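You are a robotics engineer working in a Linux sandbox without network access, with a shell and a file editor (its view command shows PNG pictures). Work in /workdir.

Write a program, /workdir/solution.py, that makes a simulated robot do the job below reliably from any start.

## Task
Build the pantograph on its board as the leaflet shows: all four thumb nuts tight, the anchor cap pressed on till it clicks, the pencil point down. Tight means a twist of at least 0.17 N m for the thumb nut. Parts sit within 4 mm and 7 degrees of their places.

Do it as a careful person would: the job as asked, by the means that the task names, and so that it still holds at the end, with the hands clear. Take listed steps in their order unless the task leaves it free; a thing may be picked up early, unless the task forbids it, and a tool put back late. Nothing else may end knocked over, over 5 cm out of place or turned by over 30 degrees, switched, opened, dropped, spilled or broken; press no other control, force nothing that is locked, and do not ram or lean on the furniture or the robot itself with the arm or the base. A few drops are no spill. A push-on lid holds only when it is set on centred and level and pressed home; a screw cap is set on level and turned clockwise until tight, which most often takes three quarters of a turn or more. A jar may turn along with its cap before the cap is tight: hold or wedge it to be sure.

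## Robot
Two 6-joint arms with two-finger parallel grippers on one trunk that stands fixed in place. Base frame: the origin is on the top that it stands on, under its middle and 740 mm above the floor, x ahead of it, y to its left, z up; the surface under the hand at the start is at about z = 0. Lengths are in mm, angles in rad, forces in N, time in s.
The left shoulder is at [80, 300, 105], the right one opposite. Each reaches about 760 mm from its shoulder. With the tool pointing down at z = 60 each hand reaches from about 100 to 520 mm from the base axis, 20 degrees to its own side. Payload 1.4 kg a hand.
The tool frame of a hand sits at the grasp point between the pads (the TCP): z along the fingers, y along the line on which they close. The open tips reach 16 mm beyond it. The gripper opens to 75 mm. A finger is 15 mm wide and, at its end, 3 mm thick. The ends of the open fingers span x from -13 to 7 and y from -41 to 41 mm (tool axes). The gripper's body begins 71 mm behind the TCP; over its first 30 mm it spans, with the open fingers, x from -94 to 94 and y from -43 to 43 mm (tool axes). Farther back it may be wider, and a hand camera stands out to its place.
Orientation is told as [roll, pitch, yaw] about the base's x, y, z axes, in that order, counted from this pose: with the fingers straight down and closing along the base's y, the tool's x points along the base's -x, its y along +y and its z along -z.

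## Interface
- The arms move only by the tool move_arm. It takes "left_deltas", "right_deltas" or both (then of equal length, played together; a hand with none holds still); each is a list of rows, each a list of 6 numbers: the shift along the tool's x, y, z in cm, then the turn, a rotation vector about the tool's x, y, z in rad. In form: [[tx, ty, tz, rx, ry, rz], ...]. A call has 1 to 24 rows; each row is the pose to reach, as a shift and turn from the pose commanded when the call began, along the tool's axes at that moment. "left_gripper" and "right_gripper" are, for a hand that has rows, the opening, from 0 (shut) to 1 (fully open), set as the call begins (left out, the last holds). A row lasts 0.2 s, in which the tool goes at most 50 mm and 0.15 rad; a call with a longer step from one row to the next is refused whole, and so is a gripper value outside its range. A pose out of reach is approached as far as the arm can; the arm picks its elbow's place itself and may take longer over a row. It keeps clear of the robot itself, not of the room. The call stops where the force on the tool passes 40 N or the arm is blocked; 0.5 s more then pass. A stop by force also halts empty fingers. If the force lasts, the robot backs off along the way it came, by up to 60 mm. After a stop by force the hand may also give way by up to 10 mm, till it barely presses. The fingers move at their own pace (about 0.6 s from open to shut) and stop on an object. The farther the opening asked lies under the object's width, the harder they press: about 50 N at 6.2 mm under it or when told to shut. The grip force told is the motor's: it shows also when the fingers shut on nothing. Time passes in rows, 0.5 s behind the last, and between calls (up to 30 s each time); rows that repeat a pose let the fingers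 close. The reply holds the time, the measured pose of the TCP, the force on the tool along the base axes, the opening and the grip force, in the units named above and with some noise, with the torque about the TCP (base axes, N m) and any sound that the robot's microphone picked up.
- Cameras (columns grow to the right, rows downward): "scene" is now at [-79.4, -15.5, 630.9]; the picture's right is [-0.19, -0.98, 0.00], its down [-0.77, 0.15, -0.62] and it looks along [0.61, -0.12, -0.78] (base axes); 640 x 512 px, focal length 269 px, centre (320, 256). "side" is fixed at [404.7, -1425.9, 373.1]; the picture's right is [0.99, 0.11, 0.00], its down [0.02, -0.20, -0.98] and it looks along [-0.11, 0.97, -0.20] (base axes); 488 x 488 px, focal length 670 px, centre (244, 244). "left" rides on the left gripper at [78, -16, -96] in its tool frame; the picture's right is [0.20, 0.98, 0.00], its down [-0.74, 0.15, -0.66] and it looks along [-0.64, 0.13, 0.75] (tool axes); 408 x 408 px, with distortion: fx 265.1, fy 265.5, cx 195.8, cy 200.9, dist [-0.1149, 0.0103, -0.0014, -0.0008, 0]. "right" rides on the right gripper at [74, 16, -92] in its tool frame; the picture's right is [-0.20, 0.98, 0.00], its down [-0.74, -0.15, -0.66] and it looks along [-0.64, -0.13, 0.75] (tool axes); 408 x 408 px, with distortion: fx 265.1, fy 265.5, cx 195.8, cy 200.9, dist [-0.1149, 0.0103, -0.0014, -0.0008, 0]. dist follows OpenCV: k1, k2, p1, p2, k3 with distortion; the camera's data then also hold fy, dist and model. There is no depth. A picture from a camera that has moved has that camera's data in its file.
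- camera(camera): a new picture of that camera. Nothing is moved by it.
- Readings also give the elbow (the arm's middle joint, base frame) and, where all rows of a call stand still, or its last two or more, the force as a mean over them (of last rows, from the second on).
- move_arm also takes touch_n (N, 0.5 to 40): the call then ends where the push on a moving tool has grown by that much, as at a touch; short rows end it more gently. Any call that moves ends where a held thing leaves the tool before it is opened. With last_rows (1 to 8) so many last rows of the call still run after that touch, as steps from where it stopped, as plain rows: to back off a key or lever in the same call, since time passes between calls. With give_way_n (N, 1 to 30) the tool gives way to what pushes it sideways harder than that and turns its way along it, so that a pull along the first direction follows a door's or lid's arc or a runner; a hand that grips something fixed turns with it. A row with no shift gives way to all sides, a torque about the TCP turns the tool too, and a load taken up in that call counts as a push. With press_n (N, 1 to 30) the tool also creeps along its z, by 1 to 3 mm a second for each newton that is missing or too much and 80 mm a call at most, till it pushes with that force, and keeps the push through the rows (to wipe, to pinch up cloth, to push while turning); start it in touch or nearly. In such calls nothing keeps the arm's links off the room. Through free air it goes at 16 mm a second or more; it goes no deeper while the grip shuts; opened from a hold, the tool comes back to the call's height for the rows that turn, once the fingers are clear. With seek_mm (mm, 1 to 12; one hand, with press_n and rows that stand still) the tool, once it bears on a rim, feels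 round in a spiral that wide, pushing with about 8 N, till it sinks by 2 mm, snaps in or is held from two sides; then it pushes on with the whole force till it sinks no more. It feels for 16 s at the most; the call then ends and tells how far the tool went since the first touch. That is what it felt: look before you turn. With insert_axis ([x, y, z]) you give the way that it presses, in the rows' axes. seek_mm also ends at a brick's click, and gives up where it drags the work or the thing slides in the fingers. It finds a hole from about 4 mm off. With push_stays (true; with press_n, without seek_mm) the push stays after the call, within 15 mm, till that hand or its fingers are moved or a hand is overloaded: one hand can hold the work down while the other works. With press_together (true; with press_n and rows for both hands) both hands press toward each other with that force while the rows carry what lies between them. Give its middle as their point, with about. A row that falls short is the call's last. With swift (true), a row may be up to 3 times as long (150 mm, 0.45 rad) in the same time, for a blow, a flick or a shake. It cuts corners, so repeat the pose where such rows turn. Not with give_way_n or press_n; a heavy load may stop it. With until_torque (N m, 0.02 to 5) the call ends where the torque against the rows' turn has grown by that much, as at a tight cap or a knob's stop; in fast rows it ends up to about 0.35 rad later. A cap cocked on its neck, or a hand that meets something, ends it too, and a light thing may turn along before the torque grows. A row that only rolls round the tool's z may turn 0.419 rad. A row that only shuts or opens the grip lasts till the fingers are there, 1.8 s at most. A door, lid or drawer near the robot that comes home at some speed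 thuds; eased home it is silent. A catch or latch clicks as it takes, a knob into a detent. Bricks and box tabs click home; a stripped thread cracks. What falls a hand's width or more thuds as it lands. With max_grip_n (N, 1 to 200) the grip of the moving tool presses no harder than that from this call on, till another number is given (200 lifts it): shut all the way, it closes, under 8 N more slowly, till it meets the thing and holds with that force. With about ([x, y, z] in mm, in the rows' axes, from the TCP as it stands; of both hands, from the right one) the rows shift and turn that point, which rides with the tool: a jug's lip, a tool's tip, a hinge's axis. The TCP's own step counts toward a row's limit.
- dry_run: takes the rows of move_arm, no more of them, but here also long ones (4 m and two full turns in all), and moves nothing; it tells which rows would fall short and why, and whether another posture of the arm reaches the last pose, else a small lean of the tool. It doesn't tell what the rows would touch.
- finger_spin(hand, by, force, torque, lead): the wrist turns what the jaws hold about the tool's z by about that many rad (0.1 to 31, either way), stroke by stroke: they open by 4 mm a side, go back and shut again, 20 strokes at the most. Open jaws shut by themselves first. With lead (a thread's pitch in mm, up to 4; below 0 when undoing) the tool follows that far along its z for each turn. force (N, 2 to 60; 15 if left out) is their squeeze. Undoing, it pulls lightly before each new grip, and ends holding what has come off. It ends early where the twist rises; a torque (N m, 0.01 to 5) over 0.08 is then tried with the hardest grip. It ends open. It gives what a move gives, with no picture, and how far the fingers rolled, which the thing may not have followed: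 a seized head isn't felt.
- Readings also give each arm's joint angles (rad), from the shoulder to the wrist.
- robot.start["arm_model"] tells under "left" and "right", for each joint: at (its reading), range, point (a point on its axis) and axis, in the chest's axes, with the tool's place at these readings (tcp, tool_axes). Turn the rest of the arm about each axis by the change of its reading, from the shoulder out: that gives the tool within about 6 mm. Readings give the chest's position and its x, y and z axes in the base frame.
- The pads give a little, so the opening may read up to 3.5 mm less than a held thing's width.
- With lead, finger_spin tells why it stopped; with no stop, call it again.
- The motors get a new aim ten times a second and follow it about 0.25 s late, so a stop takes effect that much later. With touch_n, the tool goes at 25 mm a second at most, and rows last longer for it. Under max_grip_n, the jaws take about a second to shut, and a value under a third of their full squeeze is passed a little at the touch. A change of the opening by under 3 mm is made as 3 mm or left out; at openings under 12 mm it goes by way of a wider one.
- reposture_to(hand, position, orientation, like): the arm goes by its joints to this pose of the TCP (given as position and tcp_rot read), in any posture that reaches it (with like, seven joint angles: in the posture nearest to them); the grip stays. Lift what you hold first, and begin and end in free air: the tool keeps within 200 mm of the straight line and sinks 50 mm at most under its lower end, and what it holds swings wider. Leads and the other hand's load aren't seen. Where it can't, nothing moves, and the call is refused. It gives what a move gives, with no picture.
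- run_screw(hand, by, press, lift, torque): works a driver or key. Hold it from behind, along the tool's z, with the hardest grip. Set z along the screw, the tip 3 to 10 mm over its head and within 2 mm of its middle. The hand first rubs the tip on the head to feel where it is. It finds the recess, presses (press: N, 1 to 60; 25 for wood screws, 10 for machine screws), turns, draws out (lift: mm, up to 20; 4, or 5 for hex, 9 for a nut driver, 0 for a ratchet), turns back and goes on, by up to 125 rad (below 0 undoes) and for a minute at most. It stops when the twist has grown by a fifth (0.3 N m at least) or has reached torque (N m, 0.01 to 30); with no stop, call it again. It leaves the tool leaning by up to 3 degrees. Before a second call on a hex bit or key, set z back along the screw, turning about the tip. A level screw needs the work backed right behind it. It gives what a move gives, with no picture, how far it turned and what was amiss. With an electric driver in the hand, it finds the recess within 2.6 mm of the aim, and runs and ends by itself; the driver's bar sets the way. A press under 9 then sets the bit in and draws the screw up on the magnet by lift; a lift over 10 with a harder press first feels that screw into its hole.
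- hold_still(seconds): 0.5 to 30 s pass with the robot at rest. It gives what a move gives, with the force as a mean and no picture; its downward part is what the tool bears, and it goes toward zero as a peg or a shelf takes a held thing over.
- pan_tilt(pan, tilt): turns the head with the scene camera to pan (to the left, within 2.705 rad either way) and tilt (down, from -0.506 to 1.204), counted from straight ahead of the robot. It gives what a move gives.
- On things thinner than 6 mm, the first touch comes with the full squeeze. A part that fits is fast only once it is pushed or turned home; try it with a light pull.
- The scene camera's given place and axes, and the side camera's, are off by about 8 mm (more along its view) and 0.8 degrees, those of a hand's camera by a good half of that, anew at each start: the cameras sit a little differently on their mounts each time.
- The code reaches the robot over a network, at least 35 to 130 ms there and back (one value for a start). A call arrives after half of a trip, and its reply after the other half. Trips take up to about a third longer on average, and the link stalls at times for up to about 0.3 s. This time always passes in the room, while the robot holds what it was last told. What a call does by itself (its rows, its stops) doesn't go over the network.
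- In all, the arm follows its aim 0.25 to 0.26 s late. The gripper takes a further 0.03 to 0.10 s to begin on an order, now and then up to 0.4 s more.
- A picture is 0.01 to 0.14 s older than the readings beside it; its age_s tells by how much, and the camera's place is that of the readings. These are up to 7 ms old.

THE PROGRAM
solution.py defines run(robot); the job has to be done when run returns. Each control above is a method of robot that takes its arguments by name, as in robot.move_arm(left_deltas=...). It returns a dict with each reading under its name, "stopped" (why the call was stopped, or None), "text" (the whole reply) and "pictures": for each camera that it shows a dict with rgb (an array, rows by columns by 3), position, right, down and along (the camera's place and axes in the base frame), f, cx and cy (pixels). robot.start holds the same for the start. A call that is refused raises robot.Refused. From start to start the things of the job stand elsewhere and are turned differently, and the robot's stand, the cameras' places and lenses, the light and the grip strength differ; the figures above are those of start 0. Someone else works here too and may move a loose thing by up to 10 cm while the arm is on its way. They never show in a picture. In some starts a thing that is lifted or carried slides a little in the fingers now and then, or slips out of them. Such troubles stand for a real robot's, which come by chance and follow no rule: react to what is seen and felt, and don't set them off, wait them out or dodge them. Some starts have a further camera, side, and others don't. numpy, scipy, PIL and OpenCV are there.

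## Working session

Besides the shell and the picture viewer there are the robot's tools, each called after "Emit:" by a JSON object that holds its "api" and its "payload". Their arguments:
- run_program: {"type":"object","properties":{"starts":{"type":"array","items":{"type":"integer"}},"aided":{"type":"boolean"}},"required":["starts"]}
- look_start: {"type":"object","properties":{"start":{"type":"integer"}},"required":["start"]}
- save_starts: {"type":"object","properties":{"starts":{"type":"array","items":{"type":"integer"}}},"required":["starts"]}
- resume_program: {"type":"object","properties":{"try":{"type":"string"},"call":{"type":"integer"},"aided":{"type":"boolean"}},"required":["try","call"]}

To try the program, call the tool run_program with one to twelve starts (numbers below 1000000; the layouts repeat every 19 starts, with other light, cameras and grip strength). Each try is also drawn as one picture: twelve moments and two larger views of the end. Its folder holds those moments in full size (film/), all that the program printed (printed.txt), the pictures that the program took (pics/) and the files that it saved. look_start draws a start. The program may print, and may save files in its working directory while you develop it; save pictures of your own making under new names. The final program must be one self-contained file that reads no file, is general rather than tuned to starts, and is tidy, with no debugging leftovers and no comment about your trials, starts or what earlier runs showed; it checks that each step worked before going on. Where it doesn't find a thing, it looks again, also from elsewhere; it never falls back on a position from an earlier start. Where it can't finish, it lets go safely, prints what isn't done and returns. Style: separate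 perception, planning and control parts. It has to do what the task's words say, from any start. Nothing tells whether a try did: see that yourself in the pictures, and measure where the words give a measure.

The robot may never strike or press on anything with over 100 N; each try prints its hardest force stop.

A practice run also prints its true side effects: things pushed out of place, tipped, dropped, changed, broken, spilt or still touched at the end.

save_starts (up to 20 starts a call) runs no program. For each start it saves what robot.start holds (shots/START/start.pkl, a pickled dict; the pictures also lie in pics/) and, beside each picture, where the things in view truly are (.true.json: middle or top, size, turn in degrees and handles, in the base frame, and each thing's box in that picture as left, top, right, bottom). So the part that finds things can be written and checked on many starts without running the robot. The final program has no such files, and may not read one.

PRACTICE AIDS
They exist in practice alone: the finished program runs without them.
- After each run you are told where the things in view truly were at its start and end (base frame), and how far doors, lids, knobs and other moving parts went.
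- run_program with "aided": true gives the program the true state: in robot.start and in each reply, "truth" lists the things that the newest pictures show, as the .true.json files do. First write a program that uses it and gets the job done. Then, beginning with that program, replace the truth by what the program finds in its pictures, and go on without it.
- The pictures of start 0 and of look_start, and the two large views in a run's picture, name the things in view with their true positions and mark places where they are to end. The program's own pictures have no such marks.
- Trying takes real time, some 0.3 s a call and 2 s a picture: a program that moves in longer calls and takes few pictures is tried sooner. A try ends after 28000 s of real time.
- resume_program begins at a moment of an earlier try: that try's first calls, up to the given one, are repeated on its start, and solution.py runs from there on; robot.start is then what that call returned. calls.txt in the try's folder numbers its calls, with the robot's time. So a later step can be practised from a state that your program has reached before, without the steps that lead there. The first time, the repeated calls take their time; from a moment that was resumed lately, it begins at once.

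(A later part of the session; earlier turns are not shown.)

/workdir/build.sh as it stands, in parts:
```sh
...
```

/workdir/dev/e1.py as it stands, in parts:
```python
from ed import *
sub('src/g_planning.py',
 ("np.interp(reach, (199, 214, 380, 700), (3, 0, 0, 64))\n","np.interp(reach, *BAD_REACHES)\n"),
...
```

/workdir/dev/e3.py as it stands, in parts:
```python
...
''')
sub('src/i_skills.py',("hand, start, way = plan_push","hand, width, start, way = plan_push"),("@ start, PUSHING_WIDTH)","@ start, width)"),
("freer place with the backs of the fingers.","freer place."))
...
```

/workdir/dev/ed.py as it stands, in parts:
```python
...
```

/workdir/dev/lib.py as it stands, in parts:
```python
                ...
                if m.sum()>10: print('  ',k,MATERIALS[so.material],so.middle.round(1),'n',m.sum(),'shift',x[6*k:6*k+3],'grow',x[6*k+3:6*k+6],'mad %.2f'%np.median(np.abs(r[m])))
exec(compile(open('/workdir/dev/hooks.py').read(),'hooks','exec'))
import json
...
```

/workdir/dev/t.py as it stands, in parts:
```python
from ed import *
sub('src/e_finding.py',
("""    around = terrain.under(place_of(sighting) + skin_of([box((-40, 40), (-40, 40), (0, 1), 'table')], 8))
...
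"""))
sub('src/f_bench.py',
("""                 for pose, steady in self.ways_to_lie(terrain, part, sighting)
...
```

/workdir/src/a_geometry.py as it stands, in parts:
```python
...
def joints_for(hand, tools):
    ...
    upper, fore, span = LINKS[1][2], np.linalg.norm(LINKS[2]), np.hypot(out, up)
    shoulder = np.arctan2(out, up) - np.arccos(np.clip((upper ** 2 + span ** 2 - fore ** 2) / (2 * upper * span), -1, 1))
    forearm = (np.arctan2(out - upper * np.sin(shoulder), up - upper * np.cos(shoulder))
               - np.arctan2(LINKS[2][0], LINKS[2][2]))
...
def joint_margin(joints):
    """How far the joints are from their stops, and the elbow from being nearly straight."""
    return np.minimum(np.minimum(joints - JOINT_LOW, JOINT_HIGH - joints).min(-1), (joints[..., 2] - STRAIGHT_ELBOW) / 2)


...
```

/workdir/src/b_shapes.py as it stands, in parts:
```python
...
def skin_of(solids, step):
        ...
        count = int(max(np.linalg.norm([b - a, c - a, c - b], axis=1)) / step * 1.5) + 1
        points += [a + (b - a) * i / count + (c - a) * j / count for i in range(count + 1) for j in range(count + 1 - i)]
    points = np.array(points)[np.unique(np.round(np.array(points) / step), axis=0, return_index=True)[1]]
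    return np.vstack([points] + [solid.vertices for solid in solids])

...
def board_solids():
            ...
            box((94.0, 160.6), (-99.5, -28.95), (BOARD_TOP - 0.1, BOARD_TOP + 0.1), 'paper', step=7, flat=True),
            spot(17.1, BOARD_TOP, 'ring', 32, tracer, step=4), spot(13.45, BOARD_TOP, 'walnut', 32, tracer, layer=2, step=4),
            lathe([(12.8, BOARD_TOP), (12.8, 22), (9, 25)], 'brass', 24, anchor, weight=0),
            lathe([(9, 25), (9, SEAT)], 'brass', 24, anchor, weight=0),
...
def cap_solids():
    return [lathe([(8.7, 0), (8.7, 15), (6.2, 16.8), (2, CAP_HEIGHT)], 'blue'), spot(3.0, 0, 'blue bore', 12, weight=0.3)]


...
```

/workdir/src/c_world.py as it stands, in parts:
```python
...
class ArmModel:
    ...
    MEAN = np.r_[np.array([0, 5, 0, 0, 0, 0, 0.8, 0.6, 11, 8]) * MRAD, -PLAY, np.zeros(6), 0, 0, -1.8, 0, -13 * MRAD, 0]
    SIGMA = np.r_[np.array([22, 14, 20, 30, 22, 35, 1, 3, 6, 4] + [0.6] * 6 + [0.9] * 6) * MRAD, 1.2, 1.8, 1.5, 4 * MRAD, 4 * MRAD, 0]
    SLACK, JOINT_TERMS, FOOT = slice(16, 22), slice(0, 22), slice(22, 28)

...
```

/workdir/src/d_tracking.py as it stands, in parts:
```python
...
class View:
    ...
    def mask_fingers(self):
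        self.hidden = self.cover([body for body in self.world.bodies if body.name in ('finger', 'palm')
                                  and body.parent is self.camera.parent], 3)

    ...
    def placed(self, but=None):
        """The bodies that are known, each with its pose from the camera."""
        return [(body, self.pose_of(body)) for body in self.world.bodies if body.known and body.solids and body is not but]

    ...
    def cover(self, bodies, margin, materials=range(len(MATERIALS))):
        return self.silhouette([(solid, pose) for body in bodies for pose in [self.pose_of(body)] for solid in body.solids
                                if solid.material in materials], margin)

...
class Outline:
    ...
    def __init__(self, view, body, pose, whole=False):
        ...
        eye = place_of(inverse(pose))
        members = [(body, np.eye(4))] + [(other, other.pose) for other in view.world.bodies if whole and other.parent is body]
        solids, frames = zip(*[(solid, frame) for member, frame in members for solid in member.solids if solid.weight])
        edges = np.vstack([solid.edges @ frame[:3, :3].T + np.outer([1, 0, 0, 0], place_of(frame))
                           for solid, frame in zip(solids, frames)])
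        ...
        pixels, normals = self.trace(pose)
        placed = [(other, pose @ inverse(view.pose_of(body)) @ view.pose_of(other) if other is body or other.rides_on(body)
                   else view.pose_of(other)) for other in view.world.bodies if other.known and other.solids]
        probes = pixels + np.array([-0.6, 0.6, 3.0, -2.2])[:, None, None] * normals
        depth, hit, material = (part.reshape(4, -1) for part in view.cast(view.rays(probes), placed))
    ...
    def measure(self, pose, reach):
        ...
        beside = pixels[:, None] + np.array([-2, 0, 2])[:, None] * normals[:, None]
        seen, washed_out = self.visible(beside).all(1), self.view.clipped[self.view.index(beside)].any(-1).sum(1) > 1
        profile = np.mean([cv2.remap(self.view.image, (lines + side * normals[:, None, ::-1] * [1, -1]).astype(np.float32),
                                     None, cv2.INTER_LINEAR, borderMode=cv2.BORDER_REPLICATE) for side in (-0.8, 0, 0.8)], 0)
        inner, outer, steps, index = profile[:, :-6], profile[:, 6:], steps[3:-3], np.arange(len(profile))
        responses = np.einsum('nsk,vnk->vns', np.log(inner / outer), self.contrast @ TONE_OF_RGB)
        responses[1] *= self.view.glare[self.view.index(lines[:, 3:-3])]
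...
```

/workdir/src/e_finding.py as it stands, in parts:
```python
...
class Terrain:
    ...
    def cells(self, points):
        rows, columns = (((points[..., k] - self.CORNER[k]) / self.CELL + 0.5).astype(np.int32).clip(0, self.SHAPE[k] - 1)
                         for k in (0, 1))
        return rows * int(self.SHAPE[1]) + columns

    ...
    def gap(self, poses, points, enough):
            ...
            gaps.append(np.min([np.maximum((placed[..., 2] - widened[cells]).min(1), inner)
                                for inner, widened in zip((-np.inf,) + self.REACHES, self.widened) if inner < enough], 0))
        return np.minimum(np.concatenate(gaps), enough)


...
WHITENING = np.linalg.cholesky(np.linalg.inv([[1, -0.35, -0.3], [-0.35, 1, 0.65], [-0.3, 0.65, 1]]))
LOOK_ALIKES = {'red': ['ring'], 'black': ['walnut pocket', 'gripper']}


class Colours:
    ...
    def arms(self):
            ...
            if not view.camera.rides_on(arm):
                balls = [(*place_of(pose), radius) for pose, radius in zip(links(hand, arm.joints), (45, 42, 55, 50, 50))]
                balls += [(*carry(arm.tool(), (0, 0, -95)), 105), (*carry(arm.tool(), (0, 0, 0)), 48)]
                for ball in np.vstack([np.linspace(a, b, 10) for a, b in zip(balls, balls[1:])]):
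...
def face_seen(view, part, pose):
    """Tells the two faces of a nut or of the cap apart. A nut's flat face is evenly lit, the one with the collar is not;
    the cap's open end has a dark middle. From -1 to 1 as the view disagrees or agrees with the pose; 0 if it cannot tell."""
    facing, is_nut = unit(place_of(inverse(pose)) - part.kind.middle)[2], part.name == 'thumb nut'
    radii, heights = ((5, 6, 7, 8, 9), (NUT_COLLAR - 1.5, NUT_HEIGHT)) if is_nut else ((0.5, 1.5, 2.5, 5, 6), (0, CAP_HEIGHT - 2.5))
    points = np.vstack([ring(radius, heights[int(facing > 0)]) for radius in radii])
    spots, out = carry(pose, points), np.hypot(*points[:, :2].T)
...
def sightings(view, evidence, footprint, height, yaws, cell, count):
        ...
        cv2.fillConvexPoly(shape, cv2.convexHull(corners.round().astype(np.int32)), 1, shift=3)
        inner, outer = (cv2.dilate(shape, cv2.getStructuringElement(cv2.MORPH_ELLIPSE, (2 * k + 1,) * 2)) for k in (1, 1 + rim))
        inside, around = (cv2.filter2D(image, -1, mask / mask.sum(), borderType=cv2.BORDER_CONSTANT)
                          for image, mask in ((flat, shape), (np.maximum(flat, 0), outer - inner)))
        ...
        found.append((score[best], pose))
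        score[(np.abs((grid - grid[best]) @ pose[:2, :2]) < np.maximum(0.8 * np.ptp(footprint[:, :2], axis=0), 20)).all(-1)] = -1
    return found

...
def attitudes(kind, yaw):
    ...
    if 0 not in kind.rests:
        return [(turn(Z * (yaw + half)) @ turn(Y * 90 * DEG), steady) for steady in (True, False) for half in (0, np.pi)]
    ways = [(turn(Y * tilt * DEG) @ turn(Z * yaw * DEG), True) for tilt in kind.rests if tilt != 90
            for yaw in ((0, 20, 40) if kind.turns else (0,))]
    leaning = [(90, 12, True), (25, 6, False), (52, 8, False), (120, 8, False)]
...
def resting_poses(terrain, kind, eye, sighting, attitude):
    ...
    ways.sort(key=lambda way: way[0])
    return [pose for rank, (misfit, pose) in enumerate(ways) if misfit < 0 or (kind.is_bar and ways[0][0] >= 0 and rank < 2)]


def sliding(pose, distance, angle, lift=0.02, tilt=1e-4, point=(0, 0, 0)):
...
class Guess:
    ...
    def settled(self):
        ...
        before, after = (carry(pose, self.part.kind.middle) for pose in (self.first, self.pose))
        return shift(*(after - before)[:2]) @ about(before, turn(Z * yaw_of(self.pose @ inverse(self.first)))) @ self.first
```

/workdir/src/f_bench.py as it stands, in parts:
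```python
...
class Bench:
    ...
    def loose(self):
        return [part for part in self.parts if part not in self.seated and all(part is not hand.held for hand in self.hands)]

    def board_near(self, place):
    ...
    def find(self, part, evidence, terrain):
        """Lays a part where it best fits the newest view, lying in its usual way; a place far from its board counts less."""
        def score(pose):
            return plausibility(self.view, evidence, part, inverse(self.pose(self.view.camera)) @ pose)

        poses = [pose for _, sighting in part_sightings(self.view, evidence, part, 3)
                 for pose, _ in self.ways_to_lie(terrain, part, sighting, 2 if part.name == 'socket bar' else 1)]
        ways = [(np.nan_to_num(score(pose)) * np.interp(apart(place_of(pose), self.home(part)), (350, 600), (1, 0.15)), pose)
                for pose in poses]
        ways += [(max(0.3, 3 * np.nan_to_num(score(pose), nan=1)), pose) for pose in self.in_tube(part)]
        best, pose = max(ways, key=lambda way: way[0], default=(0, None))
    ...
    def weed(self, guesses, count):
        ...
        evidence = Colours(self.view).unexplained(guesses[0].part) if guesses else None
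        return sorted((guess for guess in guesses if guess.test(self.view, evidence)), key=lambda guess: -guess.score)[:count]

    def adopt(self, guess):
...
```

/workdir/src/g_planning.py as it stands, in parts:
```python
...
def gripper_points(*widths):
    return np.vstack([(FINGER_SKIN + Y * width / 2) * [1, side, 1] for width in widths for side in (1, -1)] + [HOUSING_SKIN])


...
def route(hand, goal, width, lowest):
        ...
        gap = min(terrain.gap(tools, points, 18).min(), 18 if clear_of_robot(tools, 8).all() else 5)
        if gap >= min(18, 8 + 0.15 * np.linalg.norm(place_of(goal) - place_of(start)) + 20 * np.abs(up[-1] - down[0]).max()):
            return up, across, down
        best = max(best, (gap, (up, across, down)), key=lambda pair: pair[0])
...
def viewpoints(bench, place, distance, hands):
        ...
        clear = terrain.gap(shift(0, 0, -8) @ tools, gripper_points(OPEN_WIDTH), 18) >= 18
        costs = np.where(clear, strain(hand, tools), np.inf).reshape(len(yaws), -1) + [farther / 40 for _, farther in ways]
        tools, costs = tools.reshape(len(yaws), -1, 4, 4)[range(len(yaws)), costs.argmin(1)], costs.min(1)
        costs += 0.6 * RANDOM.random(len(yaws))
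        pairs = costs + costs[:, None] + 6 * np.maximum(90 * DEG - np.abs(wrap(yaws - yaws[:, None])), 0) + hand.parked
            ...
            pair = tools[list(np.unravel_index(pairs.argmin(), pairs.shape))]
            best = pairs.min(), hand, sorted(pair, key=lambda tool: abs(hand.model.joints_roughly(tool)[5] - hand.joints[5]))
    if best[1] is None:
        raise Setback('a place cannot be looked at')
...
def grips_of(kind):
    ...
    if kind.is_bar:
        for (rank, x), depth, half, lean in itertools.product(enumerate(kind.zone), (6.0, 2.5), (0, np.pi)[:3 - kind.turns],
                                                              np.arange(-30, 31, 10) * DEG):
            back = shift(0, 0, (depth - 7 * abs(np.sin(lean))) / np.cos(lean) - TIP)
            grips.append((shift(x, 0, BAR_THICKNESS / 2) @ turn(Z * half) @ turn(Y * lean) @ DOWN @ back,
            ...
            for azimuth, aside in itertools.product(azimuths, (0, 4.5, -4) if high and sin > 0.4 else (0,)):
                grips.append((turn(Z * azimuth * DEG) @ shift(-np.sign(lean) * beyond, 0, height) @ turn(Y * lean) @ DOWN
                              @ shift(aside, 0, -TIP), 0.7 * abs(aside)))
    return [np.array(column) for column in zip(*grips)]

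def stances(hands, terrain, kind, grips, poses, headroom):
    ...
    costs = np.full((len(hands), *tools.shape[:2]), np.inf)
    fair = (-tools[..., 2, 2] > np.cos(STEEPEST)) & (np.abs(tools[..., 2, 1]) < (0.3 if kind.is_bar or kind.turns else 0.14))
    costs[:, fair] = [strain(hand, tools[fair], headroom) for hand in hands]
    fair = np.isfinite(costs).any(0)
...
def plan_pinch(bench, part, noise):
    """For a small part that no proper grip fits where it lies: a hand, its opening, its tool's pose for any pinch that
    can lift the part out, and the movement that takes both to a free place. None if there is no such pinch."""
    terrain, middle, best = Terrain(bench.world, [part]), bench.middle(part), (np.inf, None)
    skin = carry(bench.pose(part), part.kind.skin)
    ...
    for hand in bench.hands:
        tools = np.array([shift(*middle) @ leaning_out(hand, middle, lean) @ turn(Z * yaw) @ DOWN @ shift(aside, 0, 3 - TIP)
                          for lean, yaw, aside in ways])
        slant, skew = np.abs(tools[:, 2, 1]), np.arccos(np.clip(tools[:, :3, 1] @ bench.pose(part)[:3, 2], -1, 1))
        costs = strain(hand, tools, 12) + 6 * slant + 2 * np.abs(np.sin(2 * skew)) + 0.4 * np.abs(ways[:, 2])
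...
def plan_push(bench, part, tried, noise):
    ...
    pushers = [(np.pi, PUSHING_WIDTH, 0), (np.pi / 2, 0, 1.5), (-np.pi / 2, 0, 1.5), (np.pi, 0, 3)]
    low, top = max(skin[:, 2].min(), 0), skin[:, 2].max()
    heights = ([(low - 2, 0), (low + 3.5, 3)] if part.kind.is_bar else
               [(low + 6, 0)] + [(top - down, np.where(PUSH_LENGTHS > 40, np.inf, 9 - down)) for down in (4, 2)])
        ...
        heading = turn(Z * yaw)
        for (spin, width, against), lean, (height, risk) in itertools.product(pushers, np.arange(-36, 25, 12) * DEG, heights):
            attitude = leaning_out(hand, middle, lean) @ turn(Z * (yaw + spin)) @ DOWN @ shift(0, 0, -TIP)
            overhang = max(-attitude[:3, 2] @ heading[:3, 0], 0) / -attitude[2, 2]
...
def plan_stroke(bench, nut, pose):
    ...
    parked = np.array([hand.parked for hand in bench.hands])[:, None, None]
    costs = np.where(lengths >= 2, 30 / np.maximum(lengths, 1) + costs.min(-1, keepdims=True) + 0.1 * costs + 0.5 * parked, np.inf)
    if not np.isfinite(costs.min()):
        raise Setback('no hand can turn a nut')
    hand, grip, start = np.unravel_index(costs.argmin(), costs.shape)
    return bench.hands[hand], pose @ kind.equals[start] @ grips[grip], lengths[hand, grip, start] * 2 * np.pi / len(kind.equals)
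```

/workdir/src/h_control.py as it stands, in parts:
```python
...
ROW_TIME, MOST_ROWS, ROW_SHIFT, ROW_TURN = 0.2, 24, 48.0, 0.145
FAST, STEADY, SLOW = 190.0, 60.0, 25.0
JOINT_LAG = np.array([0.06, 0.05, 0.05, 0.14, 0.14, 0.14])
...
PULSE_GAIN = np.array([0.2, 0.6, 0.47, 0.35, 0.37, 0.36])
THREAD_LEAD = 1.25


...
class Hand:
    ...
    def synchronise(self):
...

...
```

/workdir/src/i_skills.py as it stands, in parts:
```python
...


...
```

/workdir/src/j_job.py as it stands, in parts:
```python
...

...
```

```bash
cd /workdir && cp -r src old/src_ctx16b && cat > /tmp/e2.py <<'E'
from ed import *
sub('src/a_geometry.py',
 ("""    shoulder = np.arctan2(out, up) - np.arccos(np.clip((upper ** 2 + span ** 2 - fore ** 2) / (2 * upper * span), -1, 1))
""", """    cosine = (upper ** 2 + span ** 2 - fore ** 2) / (2 * upper * span)
    shoulder = np.arctan2(out, up) - np.arccos(np.clip(cosine, -1, 1))
"""),
 ("""    return np.minimum(np.minimum(joints - JOINT_LOW, JOINT_HIGH - joints).min(-1), (joints[..., 2] - STRAIGHT_ELBOW) / 2)
""", """    from_stops = np.minimum(joints - JOINT_LOW, JOINT_HIGH - joints).min(-1)
    return np.minimum(from_stops, (joints[..., 2] - STRAIGHT_ELBOW) / 2)
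"""))
sub('src/b_shapes.py',
 ("""        points += [a + (b - a) * i / count + (c - a) * j / count for i in range(count + 1) for j in range(count + 1 - i)]
""", """        points += [a + (b - a) * i / count + (c - a) * j / count
                   for i in range(count + 1) for j in range(count + 1 - i)]
"""),
 ("""            spot(17.1, BOARD_TOP, 'ring', 32, tracer, step=4), spot(13.45,""", """            spot(17.1, BOARD_TOP, 'ring', 32, tracer, step=4),
            spot(13.45,"""),
 ("""    return [lathe([(8.7, 0), (8.7, 15), (6.2, 16.8), (2, CAP_HEIGHT)], 'blue'), spot(""", """    return [lathe([(8.7, 0), (8.7, 15), (6.2, 16.8), (2, CAP_HEIGHT)], 'blue'),
            spot("""))
sub('src/c_world.py',
 ("""[0.6] * 6 + [0.9] * 6) * MRAD, 1.2,""", """[0.6] * 6 + [0.9] * 6) * MRAD,
                  1.2,"""))
sub('src/d_tracking.py',
 ("""for body in self.world.bodies if body.known and body.solids and body is not but]""",
  """for body in self.world.bodies
                if body.known and body.solids and body is not but]"""),
 ("""for pose in [self.pose_of(body)] for solid in body.solids
                                if solid.material""", """for pose in [self.pose_of(body)]
                                for solid in body.solids if solid.material"""),
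 ("""        members = [(body, np.eye(4))] + [(other, other.pose) for other in view.world.bodies if whole and other.parent is body]
""", """        members = [(body, np.eye(4))]
        members += [(other, other.pose) for other in view.world.bodies if whole and other.parent is body]
"""),
 ("""        placed = [(other, pose @ inverse(view.pose_of(body)) @ view.pose_of(other) if other is body or other.rides_on(body)
                   else view.pose_of(other)) for other in view.world.bodies if other.known and other.solids]
""", """        change = pose @ inverse(view.pose_of(body))
        placed = [(other, change @ seen if other is body or other.rides_on(body) else seen)
                  for other, seen in view.placed()]
"""),
 ("""        seen, washed_out = self.visible(beside).all(1), self.view.clipped[self.view.index(beside)].any(-1).sum(1) > 1
        profile = np.mean([cv2.remap(self.view.image, (lines + side * normals[:, None, ::-1] * [1, -1]).astype(np.float32),
                                     None, cv2.INTER_LINEAR, borderMode=cv2.BORDER_REPLICATE) for side in (-0.8, 0, 0.8)], 0)
""", """        seen, washed_out = self.visible(beside).all(1), self.view.clipped[self.view.index(beside)].any(-1).sum(1) > 1
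        along = normals[:, None, ::-1] * [1, -1]
        profile = np.mean([cv2.remap(self.view.image, (lines + side * along).astype(np.float32), None, cv2.INTER_LINEAR,
                                     borderMode=cv2.BORDER_REPLICATE) for side in (-0.8, 0, 0.8)], 0)
"""))
sub('src/e_finding.py',
 ("""        rows, columns = (((points[..., k] - self.CORNER[k]) / self.CELL + 0.5).astype(np.int32).clip(0, self.SHAPE[k] - 1)
                         for k in (0, 1))
""", """        rows, columns = (((points[..., k] - self.CORNER[k]) / self.CELL + 0.5).astype(np.int32).clip(0, size - 1)
                         for k, size in enumerate(self.SHAPE))
"""),
 ("""                                for inner, widened in zip((-np.inf,) + self.REACHES, self.widened) if inner < enough], 0))
""", """                                for inner, widened in zip((-np.inf,) + self.REACHES, self.widened)
                                if inner < enough], 0))
"""),
 ("""                balls = [(*place_of(pose), radius) for pose, radius in zip(links(hand, arm.joints), (45, 42, 55, 50, 50))]
""", """                balls = [(*place_of(pose), radius) for pose, radius in zip(links(hand, arm.joints), LINK_RADII)]
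"""),
 ("""LOOK_ALIKES = {'red': ['ring'], 'black': ['walnut pocket', 'gripper']}
""", """LOOK_ALIKES = {'red': ['ring'], 'black': ['walnut pocket', 'gripper']}
LINK_RADII = 45, 42, 55, 50, 50
"""),
 ('''    """Tells the two faces of a nut or of the cap apart. A nut's flat face is evenly lit, the one with the collar is not;
    the cap's open end has a dark middle. From -1 to 1 as the view disagrees or agrees with the pose; 0 if it cannot tell."""
''', '''    """Tells the two faces of a nut or of the cap apart. A nut's flat face is evenly lit and the one with the collar is
    not; the cap's open end has a dark middle. From -1 to 1 as the view disagrees or agrees with the pose; 0 if it
    cannot tell."""
'''),
 ("""    radii, heights = ((5, 6, 7, 8, 9), (NUT_COLLAR - 1.5, NUT_HEIGHT)) if is_nut else ((0.5, 1.5, 2.5, 5, 6), (0, CAP_HEIGHT - 2.5))
""", """    radii = (5, 6, 7, 8, 9) if is_nut else (0.5, 1.5, 2.5, 5, 6)
    heights = (NUT_COLLAR - 1.5, NUT_HEIGHT) if is_nut else (0, CAP_HEIGHT - 2.5)
"""),
 ("""        inner, outer = (cv2.dilate(shape, cv2.getStructuringElement(cv2.MORPH_ELLIPSE, (2 * k + 1,) * 2)) for k in (1, 1 + rim))
""", """        inner, outer = (widened(shape, margin).astype(np.uint8) for margin in (1, 1 + rim))
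"""),
 ("""        score[(np.abs((grid - grid[best]) @ pose[:2, :2]) < np.maximum(0.8 * np.ptp(footprint[:, :2], axis=0), 20)).all(-1)] = -1
""", """        taken = np.maximum(0.8 * np.ptp(footprint[:, :2], axis=0), 20)
        score[(np.abs((grid - grid[best]) @ pose[:2, :2]) < taken).all(-1)] = -1
"""),
 ("""        return [(turn(Z * (yaw + half)) @ turn(Y * 90 * DEG), steady) for steady in (True, False) for half in (0, np.pi)]
""", """        return [(turn(Z * (yaw + half)) @ turn(Y * 90 * DEG), steady)
                for steady in (True, False) for half in (0, np.pi)]
"""),
 ("""    return [pose for rank, (misfit, pose) in enumerate(ways) if misfit < 0 or (kind.is_bar and ways[0][0] >= 0 and rank < 2)]
""", """    return [pose for rank, (misfit, pose) in enumerate(ways)
            if misfit < 0 or (kind.is_bar and ways[0][0] >= 0 and rank < 2)]
"""),
 ("""        return shift(*(after - before)[:2]) @ about(before, turn(Z * yaw_of(self.pose @ inverse(self.first)))) @ self.first
""", """        turned = turn(Z * yaw_of(self.pose @ inverse(self.first)))
        return shift(*(after - before)[:2]) @ about(before, turned) @ self.first
"""))
sub('src/f_bench.py',
 ("""        return [part for part in self.parts if part not in self.seated and all(part is not hand.held for hand in self.hands)]
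""", """        return [part for part in self.parts if part not in self.seated + [hand.held for hand in self.hands]]
"""),
 ('''        """Lays a part where it best fits the newest view, lying in its usual way; a place far from its board counts less."""
''', '''        """Lays a part, in its usual way, where it best fits the newest view; a place far from its board counts less."""
'''),
 ("""        def score(pose):
            return plausibility(self.view, evidence, part, inverse(self.pose(self.view.camera)) @ pose)

""", """        def score(pose):
            return plausibility(self.view, evidence, part, inverse(self.pose(self.view.camera)) @ pose)

        def nearness(pose):
            return np.interp(apart(place_of(pose), self.home(part)), (350, 600), (1, 0.15))

"""),
 ("""        ways = [(np.nan_to_num(score(pose)) * np.interp(apart(place_of(pose), self.home(part)), (350, 600), (1, 0.15)), pose)
                for pose in poses]
""", """        ways = [(np.nan_to_num(score(pose)) * nearness(pose), pose) for pose in poses]
"""),
 ("""        return sorted((guess for guess in guesses if guess.test(self.view, evidence)), key=lambda guess: -guess.score)[:count]
""", """        in_view = [guess for guess in guesses if guess.test(self.view, evidence)]
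        return sorted(in_view, key=lambda guess: -guess.score)[:count]
"""))
sub('src/g_planning.py',
 ("""    return np.vstack([(FINGER_SKIN + Y * width / 2) * [1, side, 1] for width in widths for side in (1, -1)] + [HOUSING_SKIN])
""", """    fingers = [(FINGER_SKIN + Y * width / 2) * [1, side, 1] for width in widths for side in (1, -1)]
    return np.vstack(fingers + [HOUSING_SKIN])
"""),
 ("""        if gap >= min(18, 8 + 0.15 * np.linalg.norm(place_of(goal) - place_of(start)) + 20 * np.abs(up[-1] - down[0]).max()):
""", """        length, swing = np.linalg.norm(place_of(goal) - place_of(start)), np.abs(up[-1] - down[0]).max()
        if gap >= min(18, 8 + 0.15 * length + 20 * swing):
"""),
 ("""        costs = np.where(clear, strain(hand, tools), np.inf).reshape(len(yaws), -1) + [farther / 40 for _, farther in ways]
""", """        costs = np.where(clear, strain(hand, tools), np.inf).reshape(len(yaws), -1)
        costs += [farther / 40 for _, farther in ways]
"""),
 ("""            best = pairs.min(), hand, sorted(pair, key=lambda tool: abs(hand.model.joints_roughly(tool)[5] - hand.joints[5]))
""", """            rolls = np.abs(hand.model.joints_roughly(pair)[:, 5] - hand.joints[5])
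            best = pairs.min(), hand, list(pair[rolls.argsort()])
"""),
 ("""        for (rank, x), depth, half, lean in itertools.product(enumerate(kind.zone), (6.0, 2.5), (0, np.pi)[:3 - kind.turns],
                                                              np.arange(-30, 31, 10) * DEG):
""", """        halves, leans = (0, np.pi)[:3 - kind.turns], np.arange(-30, 31, 10) * DEG
        for (rank, x), depth, half, lean in itertools.product(enumerate(kind.zone), (6.0, 2.5), halves, leans):
"""),
 ("""                grips.append((turn(Z * azimuth * DEG) @ shift(-np.sign(lean) * beyond, 0, height) @ turn(Y * lean) @ DOWN
                              @ shift(aside, 0, -TIP), 0.7 * abs(aside)))
""", """                tips = turn(Z * azimuth * DEG) @ shift(-np.sign(lean) * beyond, 0, height) @ turn(Y * lean) @ DOWN
                grips.append((tips @ shift(aside, 0, -TIP), 0.7 * abs(aside)))
"""),
 ("""    fair = (-tools[..., 2, 2] > np.cos(STEEPEST)) & (np.abs(tools[..., 2, 1]) < (0.3 if kind.is_bar or kind.turns else 0.14))
""", """    fair = (-tools[..., 2, 2] > np.cos(STEEPEST)) & (np.abs(tools[..., 2, 1]) < (0.3 if kind.turns else 0.14))
"""),
 ('''    """For a small part that no proper grip fits where it lies: a hand, its opening, its tool's pose for any pinch that
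    can lift the part out, and the movement that takes both to a free place. None if there is no such pinch."""
''', '''    """For a small part that no proper grip fits where it lies: a hand, its opening, its tool's pose for any pinch that
    can lift the part out, and the movement that takes both to a free place. None if there is no such pinch."""
'''),
 ("""        tools = np.array([shift(*middle) @ leaning_out(hand, middle, lean) @ turn(Z * yaw) @ DOWN @ shift(aside, 0, 3 - TIP)
                          for lean, yaw, aside in ways])
""", """        tools = np.array([shift(*middle) @ leaning_out(hand, middle, lean) @ turn(Z * yaw) @ DOWN
                          @ shift(aside, 0, 3 - TIP) for lean, yaw, aside in ways])
"""),
 ("""        for (spin, width, against), lean, (height, risk) in itertools.product(pushers, np.arange(-36, 25, 12) * DEG, heights):
""", """        for (spin, width, against), lean, (height, risk) in itertools.product(pushers, leans, heights):
"""),
 ("""    low, top = max(skin[:, 2].min(), 0), skin[:, 2].max()
""", """    low, top, leans = max(skin[:, 2].min(), 0), skin[:, 2].max(), np.arange(-36, 25, 12) * DEG
"""),
 ("""    costs = np.where(lengths >= 2, 30 / np.maximum(lengths, 1) + costs.min(-1, keepdims=True) + 0.1 * costs + 0.5 * parked, np.inf)
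""", """    costs = 30 / np.maximum(lengths, 1) + costs.min(-1, keepdims=True) + 0.1 * costs + 0.5 * parked
    costs[lengths < 2] = np.inf
"""),
 ("""    return bench.hands[hand], pose @ kind.equals[start] @ grips[grip], lengths[hand, grip, start] * 2 * np.pi / len(kind.equals)
""", """    angle = lengths[hand, grip, start] * 2 * np.pi / len(kind.equals)
    return bench.hands[hand], pose @ kind.equals[start] @ grips[grip], angle
"""))
sub('src/h_control.py',
 ("""        self.call(self.robot.reposture_to, hand=self.name, position=place_of(pose).tolist(), orientation=angles.tolist())
""", """        self.call(self.robot.reposture_to, hand=self.name, position=place_of(pose).tolist(),
                  orientation=angles.tolist())
"""),
 ("""            deltas = [(twist_of(back @ forward(self.name, aim)[0]) * [0.1, 0.1, 0.1, 1, 1, 1]).tolist() for aim in chunk]
""", """            deltas = [(twist_of(back @ forward(self.name, aim)[0]) * ROW_UNITS).tolist() for aim in chunk]
"""),
 ("""FAST, STEADY, SLOW""", """ROW_UNITS = np.array([0.1, 0.1, 0.1, 1, 1, 1])
FAST, STEADY, SLOW"""),
 ("""        costs = [max(np.linalg.norm(twist[:3]), 330 * np.linalg.norm(twist[3:]), 300 * np.abs(b - a).max(), 1e-6)
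                 for twist, a, b in zip([twist_of(inverse(p) @ q) for p, q in zip(poses, poses[1:])], points, points[1:])]
""", """        twists = [twist_of(inverse(pose) @ after) for pose, after in zip(poses, poses[1:])]
        costs = [max(np.linalg.norm(twist[:3]), 330 * np.linalg.norm(twist[3:]), 300 * np.abs(step).max(), 1e-6)
                 for twist, step in zip(twists, np.diff(points, axis=0))]
"""),
 ("""        room = np.array([np.minimum(JOINT_LOW + 0.025 - self.joints, 0), np.maximum(JOINT_HIGH - 0.025 - self.joints, 0)])
        effects, wanted = np.vstack([rates / tolerance[:, None], np.eye(6) / 0.07]), np.r_[error / tolerance, np.zeros(6)]
        for chosen in ([3], [4], [5], [3, 4], [3, 4, 5], [1, 3, 4, 5], [0, 3, 4, 5], [0, 1, 3, 4, 5], [0, 1, 2, 3, 4, 5]):
""", """        room = np.array([np.minimum(JOINT_LOW + 0.025 - self.joints, 0),
                         np.maximum(JOINT_HIGH - 0.025 - self.joints, 0)])
        effects = np.vstack([rates / tolerance[:, None], np.eye(6) / 0.07])
        wanted = np.r_[error / tolerance, np.zeros(6)]
        for chosen in JOINT_CHOICES:
"""),
 ("""THREAD_LEAD = 1.25
""", """JOINT_CHOICES = [3], [4], [5], [3, 4], [3, 4, 5], [1, 3, 4, 5], [0, 3, 4, 5], [0, 1, 3, 4, 5], [0, 1, 2, 3, 4, 5]
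THREAD_LEAD = 1.25
"""),
 ('''        """Goes on bearing down after a sink, while it turns round the point by an angle and its wrist shakes to and fro."""
''', '''        """Goes on bearing down after a sink, while it turns round the point and its wrist shakes to and fro."""
'''),
 ("""        path = np.array([self.model.joints_to_read(about(centre, turn(Z * angle * row / len(rows))) @ self.tool) for row in rows])
""", """        tools = [about(centre, turn(Z * angle * row / len(rows))) @ self.tool for row in rows]
        path = np.array([self.model.joints_to_read(tool) for tool in tools])
"""))
sub('src/i_skills.py',
 ("""# Where a part does not go in, it is tried a little to each side; a pivot is turned as well, and rocked in its pocket's mouth.
""", """# Where a part does not go in, it is tried a little to each side (mm); a pivot is turned as well (degrees), and rocked
# in its pocket's mouth.
"""),
 ("""    hand.follow(np.vstack([hand.pace(arc[:1], STEADY)[:-1], arc[1:-1], hand.pace([arc[-1], hand.nearest(start)], SLOW, arc[-2])]))
""", """    up, down = hand.pace(arc[:1], STEADY)[:-1], hand.pace([arc[-1], hand.nearest(start)], SLOW, arc[-2])
    hand.follow(np.vstack([up, arc[1:-1], down]))
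"""))
sub('src/j_job.py',
 ("""        return Seat(name, f'the {name} from the {first} to the {second} place', shift(x, y, level) @ turn(Z * np.arctan2(dy, dx)),
                    STUD_TOP, (0.4, 0.4, 1.5, 0.012, 0.012, 0.005), (0.6, 0.6, 0.3, 0.01, 0.005, 0.006))
""", """        place = shift(x, y, level) @ turn(Z * np.arctan2(dy, dx))
        return Seat(name, f'the {name} from the {first} to the {second} place', place, STUD_TOP,
                    (0.4, 0.4, 1.5, 0.012, 0.012, 0.005), (0.6, 0.6, 0.3, 0.01, 0.005, 0.006))
"""),
 ("""                         shift(*SITES[site], POCKET_FLOOR), BOARD_TOP,
                         (0.35, 0.35, 1.5, 0.02, 0.02, 0.015), (0.4, 0.4, 0.2, 0.012, 0.012, 0.03), 2) for site in JOINT_SITES}
""", """                         shift(*SITES[site], POCKET_FLOOR), BOARD_TOP, (0.35, 0.35, 1.5, 0.02, 0.02, 0.015),
                         (0.4, 0.4, 0.2, 0.012, 0.012, 0.03), 2) for site in JOINT_SITES}
"""),
 ("""    nuts = [Seat('thumb nut', f'the thumb nut on the {site} pivot', shift(*SITES[site], UPPER_LEVEL + BAR_THICKNESS), STUD_TOP,
                 exact, (0.6, 0.6, 1, 0.02, 0.02, 0), 6, (pivots[site], Z * PIVOT_HEIGHT)) for site in JOINT_SITES]
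""", """    nuts = [Seat('thumb nut', f'the thumb nut on the {site} pivot', shift(*SITES[site], UPPER_LEVEL + BAR_THICKNESS),
                 STUD_TOP, exact, (0.6, 0.6, 1, 0.02, 0.02, 0), 6, (pivots[site], Z * PIVOT_HEIGHT))
            for site in JOINT_SITES]
"""))
E
PYTHONPATH=/workdir/dev python /tmp/e2.py; grep -n -v '# DEV$' src/[a-y]_*.py | awk -F: '{l=$0; sub(/^[^:]*:[^:]*:/,"",l); if (length(l)>120) print $0}'
```

```text
src/g_planning.py:237:        ways += [(np.array([shift(*stop) @ kind.lying(turn(Z * yaw * DEG) @ attitude) for yaw in range(0, 360, 30)]), 50)
```

```bash
cd /workdir && cat > /tmp/e3.py <<'E'
from ed import *
sub('src/g_planning.py',
 ("""        ways += [(np.array([shift(*stop) @ kind.lying(turn(Z * yaw * DEG) @ attitude) for yaw in range(0, 360, 30)]), 50)
                 for stop in STOPS]
""", """        lying = np.array([kind.lying(turn(Z * yaw * DEG) @ attitude) for yaw in range(0, 360, 30)])
        ways += [(shift(*stop) @ lying, 50) for stop in STOPS]
"""))
E
PYTHONPATH=/workdir/dev python /tmp/e3.py; cd dev; cat > u9.py <<'E'
# regression: old against new source on one recorded state
import sys,glob,pickle,time
src=sys.argv[1]
for f in sorted(glob.glob(src+'/[a-y]_*.py')): exec(compile(open(f).read(),f,'exec'))
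exec(compile(open('/workdir/dev/hooks.py').read(),'hooks','exec'))
def say(*a): pass
def load(p):
    u=_U(open(p,'rb'));u.robot=None;return u.load()[0]
fs=sorted(glob.glob('/workdir/runs/048_start212/state*.pkl'),key=lambda f:int(f.split('state')[1][:-4]))
B=load(fs[0]); out=[]
for p in B.parts: p.solids=KINDS[p.name].solids
for seat in (B.steps[0],B.steps[4],B.steps[8]):
    part=[p for p in B.parts if p.name==seat.name][0]
    if seat.guide: seat.guide=None
    t=plan_transfer(B,part,seat,1); out.append(t and t.grip.sum()+t.target.sum())
    h,v=viewpoints(B,B.middle(part),70,B.hands); out.append(np.array(v)[0].sum())
    out.append(np.sum(route(h,v[0],75,0)[1])); out.append(h.pace(route(h,v[0],75,0)[1],FAST).sum())
nut=[p for p in B.parts if p.name=='thumb nut'][0]
h,s,a=plan_stroke(B,nut,B.steps[8].pose(B)); out+= [s.sum(),a]
r=plan_pinch(B,nut,1); out.append(r and r[2].sum())
try: r=plan_push(B,nut,[],1); out.append(r[2].sum())
except Setback as e: out.append(str(e))
B.view.slopes={}
out.append(B.fit(B.board).pose.sum()); out.append(B.fit(B.tray,whole=True).pose.sum()); out.append(B.fit(B.rack,whole=True).pose.sum())
for p in B.parts: B.forget(p)
B.find_parts(); out.append([round(float(B.pose(p).sum()),3) for p in B.parts if p.known])
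h=B.hands[0]; h.held=nut; B.world.put(nut,h.model,shift(0,0,20)@DOWN,np.zeros((6,6))); out.append(plan_stop(B,h,True).sum())
print(out)
E
python u9.py /workdir/old/src_ctx16b; python u9.py /workdir/src
```

```text
[np.float64(579.4471114761267), np.float64(166.80656581584506), np.float64(4.294997988098191), np.float64(13.376343206396836), np.float64(596.6789749812676), np.float64(984.4945135889002), np.float64(4.865799466694729), np.float64(19.535698246296555), np.float64(602.6725726774473), np.float64(144.79694572074925), np.float64(4.819794132074527), np.float64(11.403991222323217), np.float64(596.9334363157145), np.float64(3.4033920413889427), np.float64(120.69471551345094), np.float64(143.29279478842423), np.float64(631.2639212467891), np.float64(165.62827316706404), np.float64(1106.090013897318), [180.74, 64.539, 192.552, 247.435, 125.504, 220.006, 108.898], np.float64(177.51763809020503)]
[np.float64(579.4471114761267), np.float64(166.80656581584506), np.float64(4.294997988098191), np.float64(13.376343206396836), np.float64(596.6789749812676), np.float64(984.4945135889002), np.float64(4.865799466694729), np.float64(19.535698246296555), np.float64(602.6725726774473), np.float64(144.79694572074925), np.float64(4.819794132074527), np.float64(11.403991222323217), np.float64(596.9334363157145), np.float64(3.4033920413889427), np.float64(120.69471551345094), np.float64(143.29279478842423), np.float64(631.2639212467891), np.float64(165.62827316706404), np.float64(1106.090013897318), [180.74, 64.539, 192.552, 247.435, 125.504, 220.006, 108.898], np.float64(177.51763809020503)]
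```

```bash
cd /workdir && ./build.sh && cp -r src old/src_ctx16c
```

```text
2798 solution.py
```

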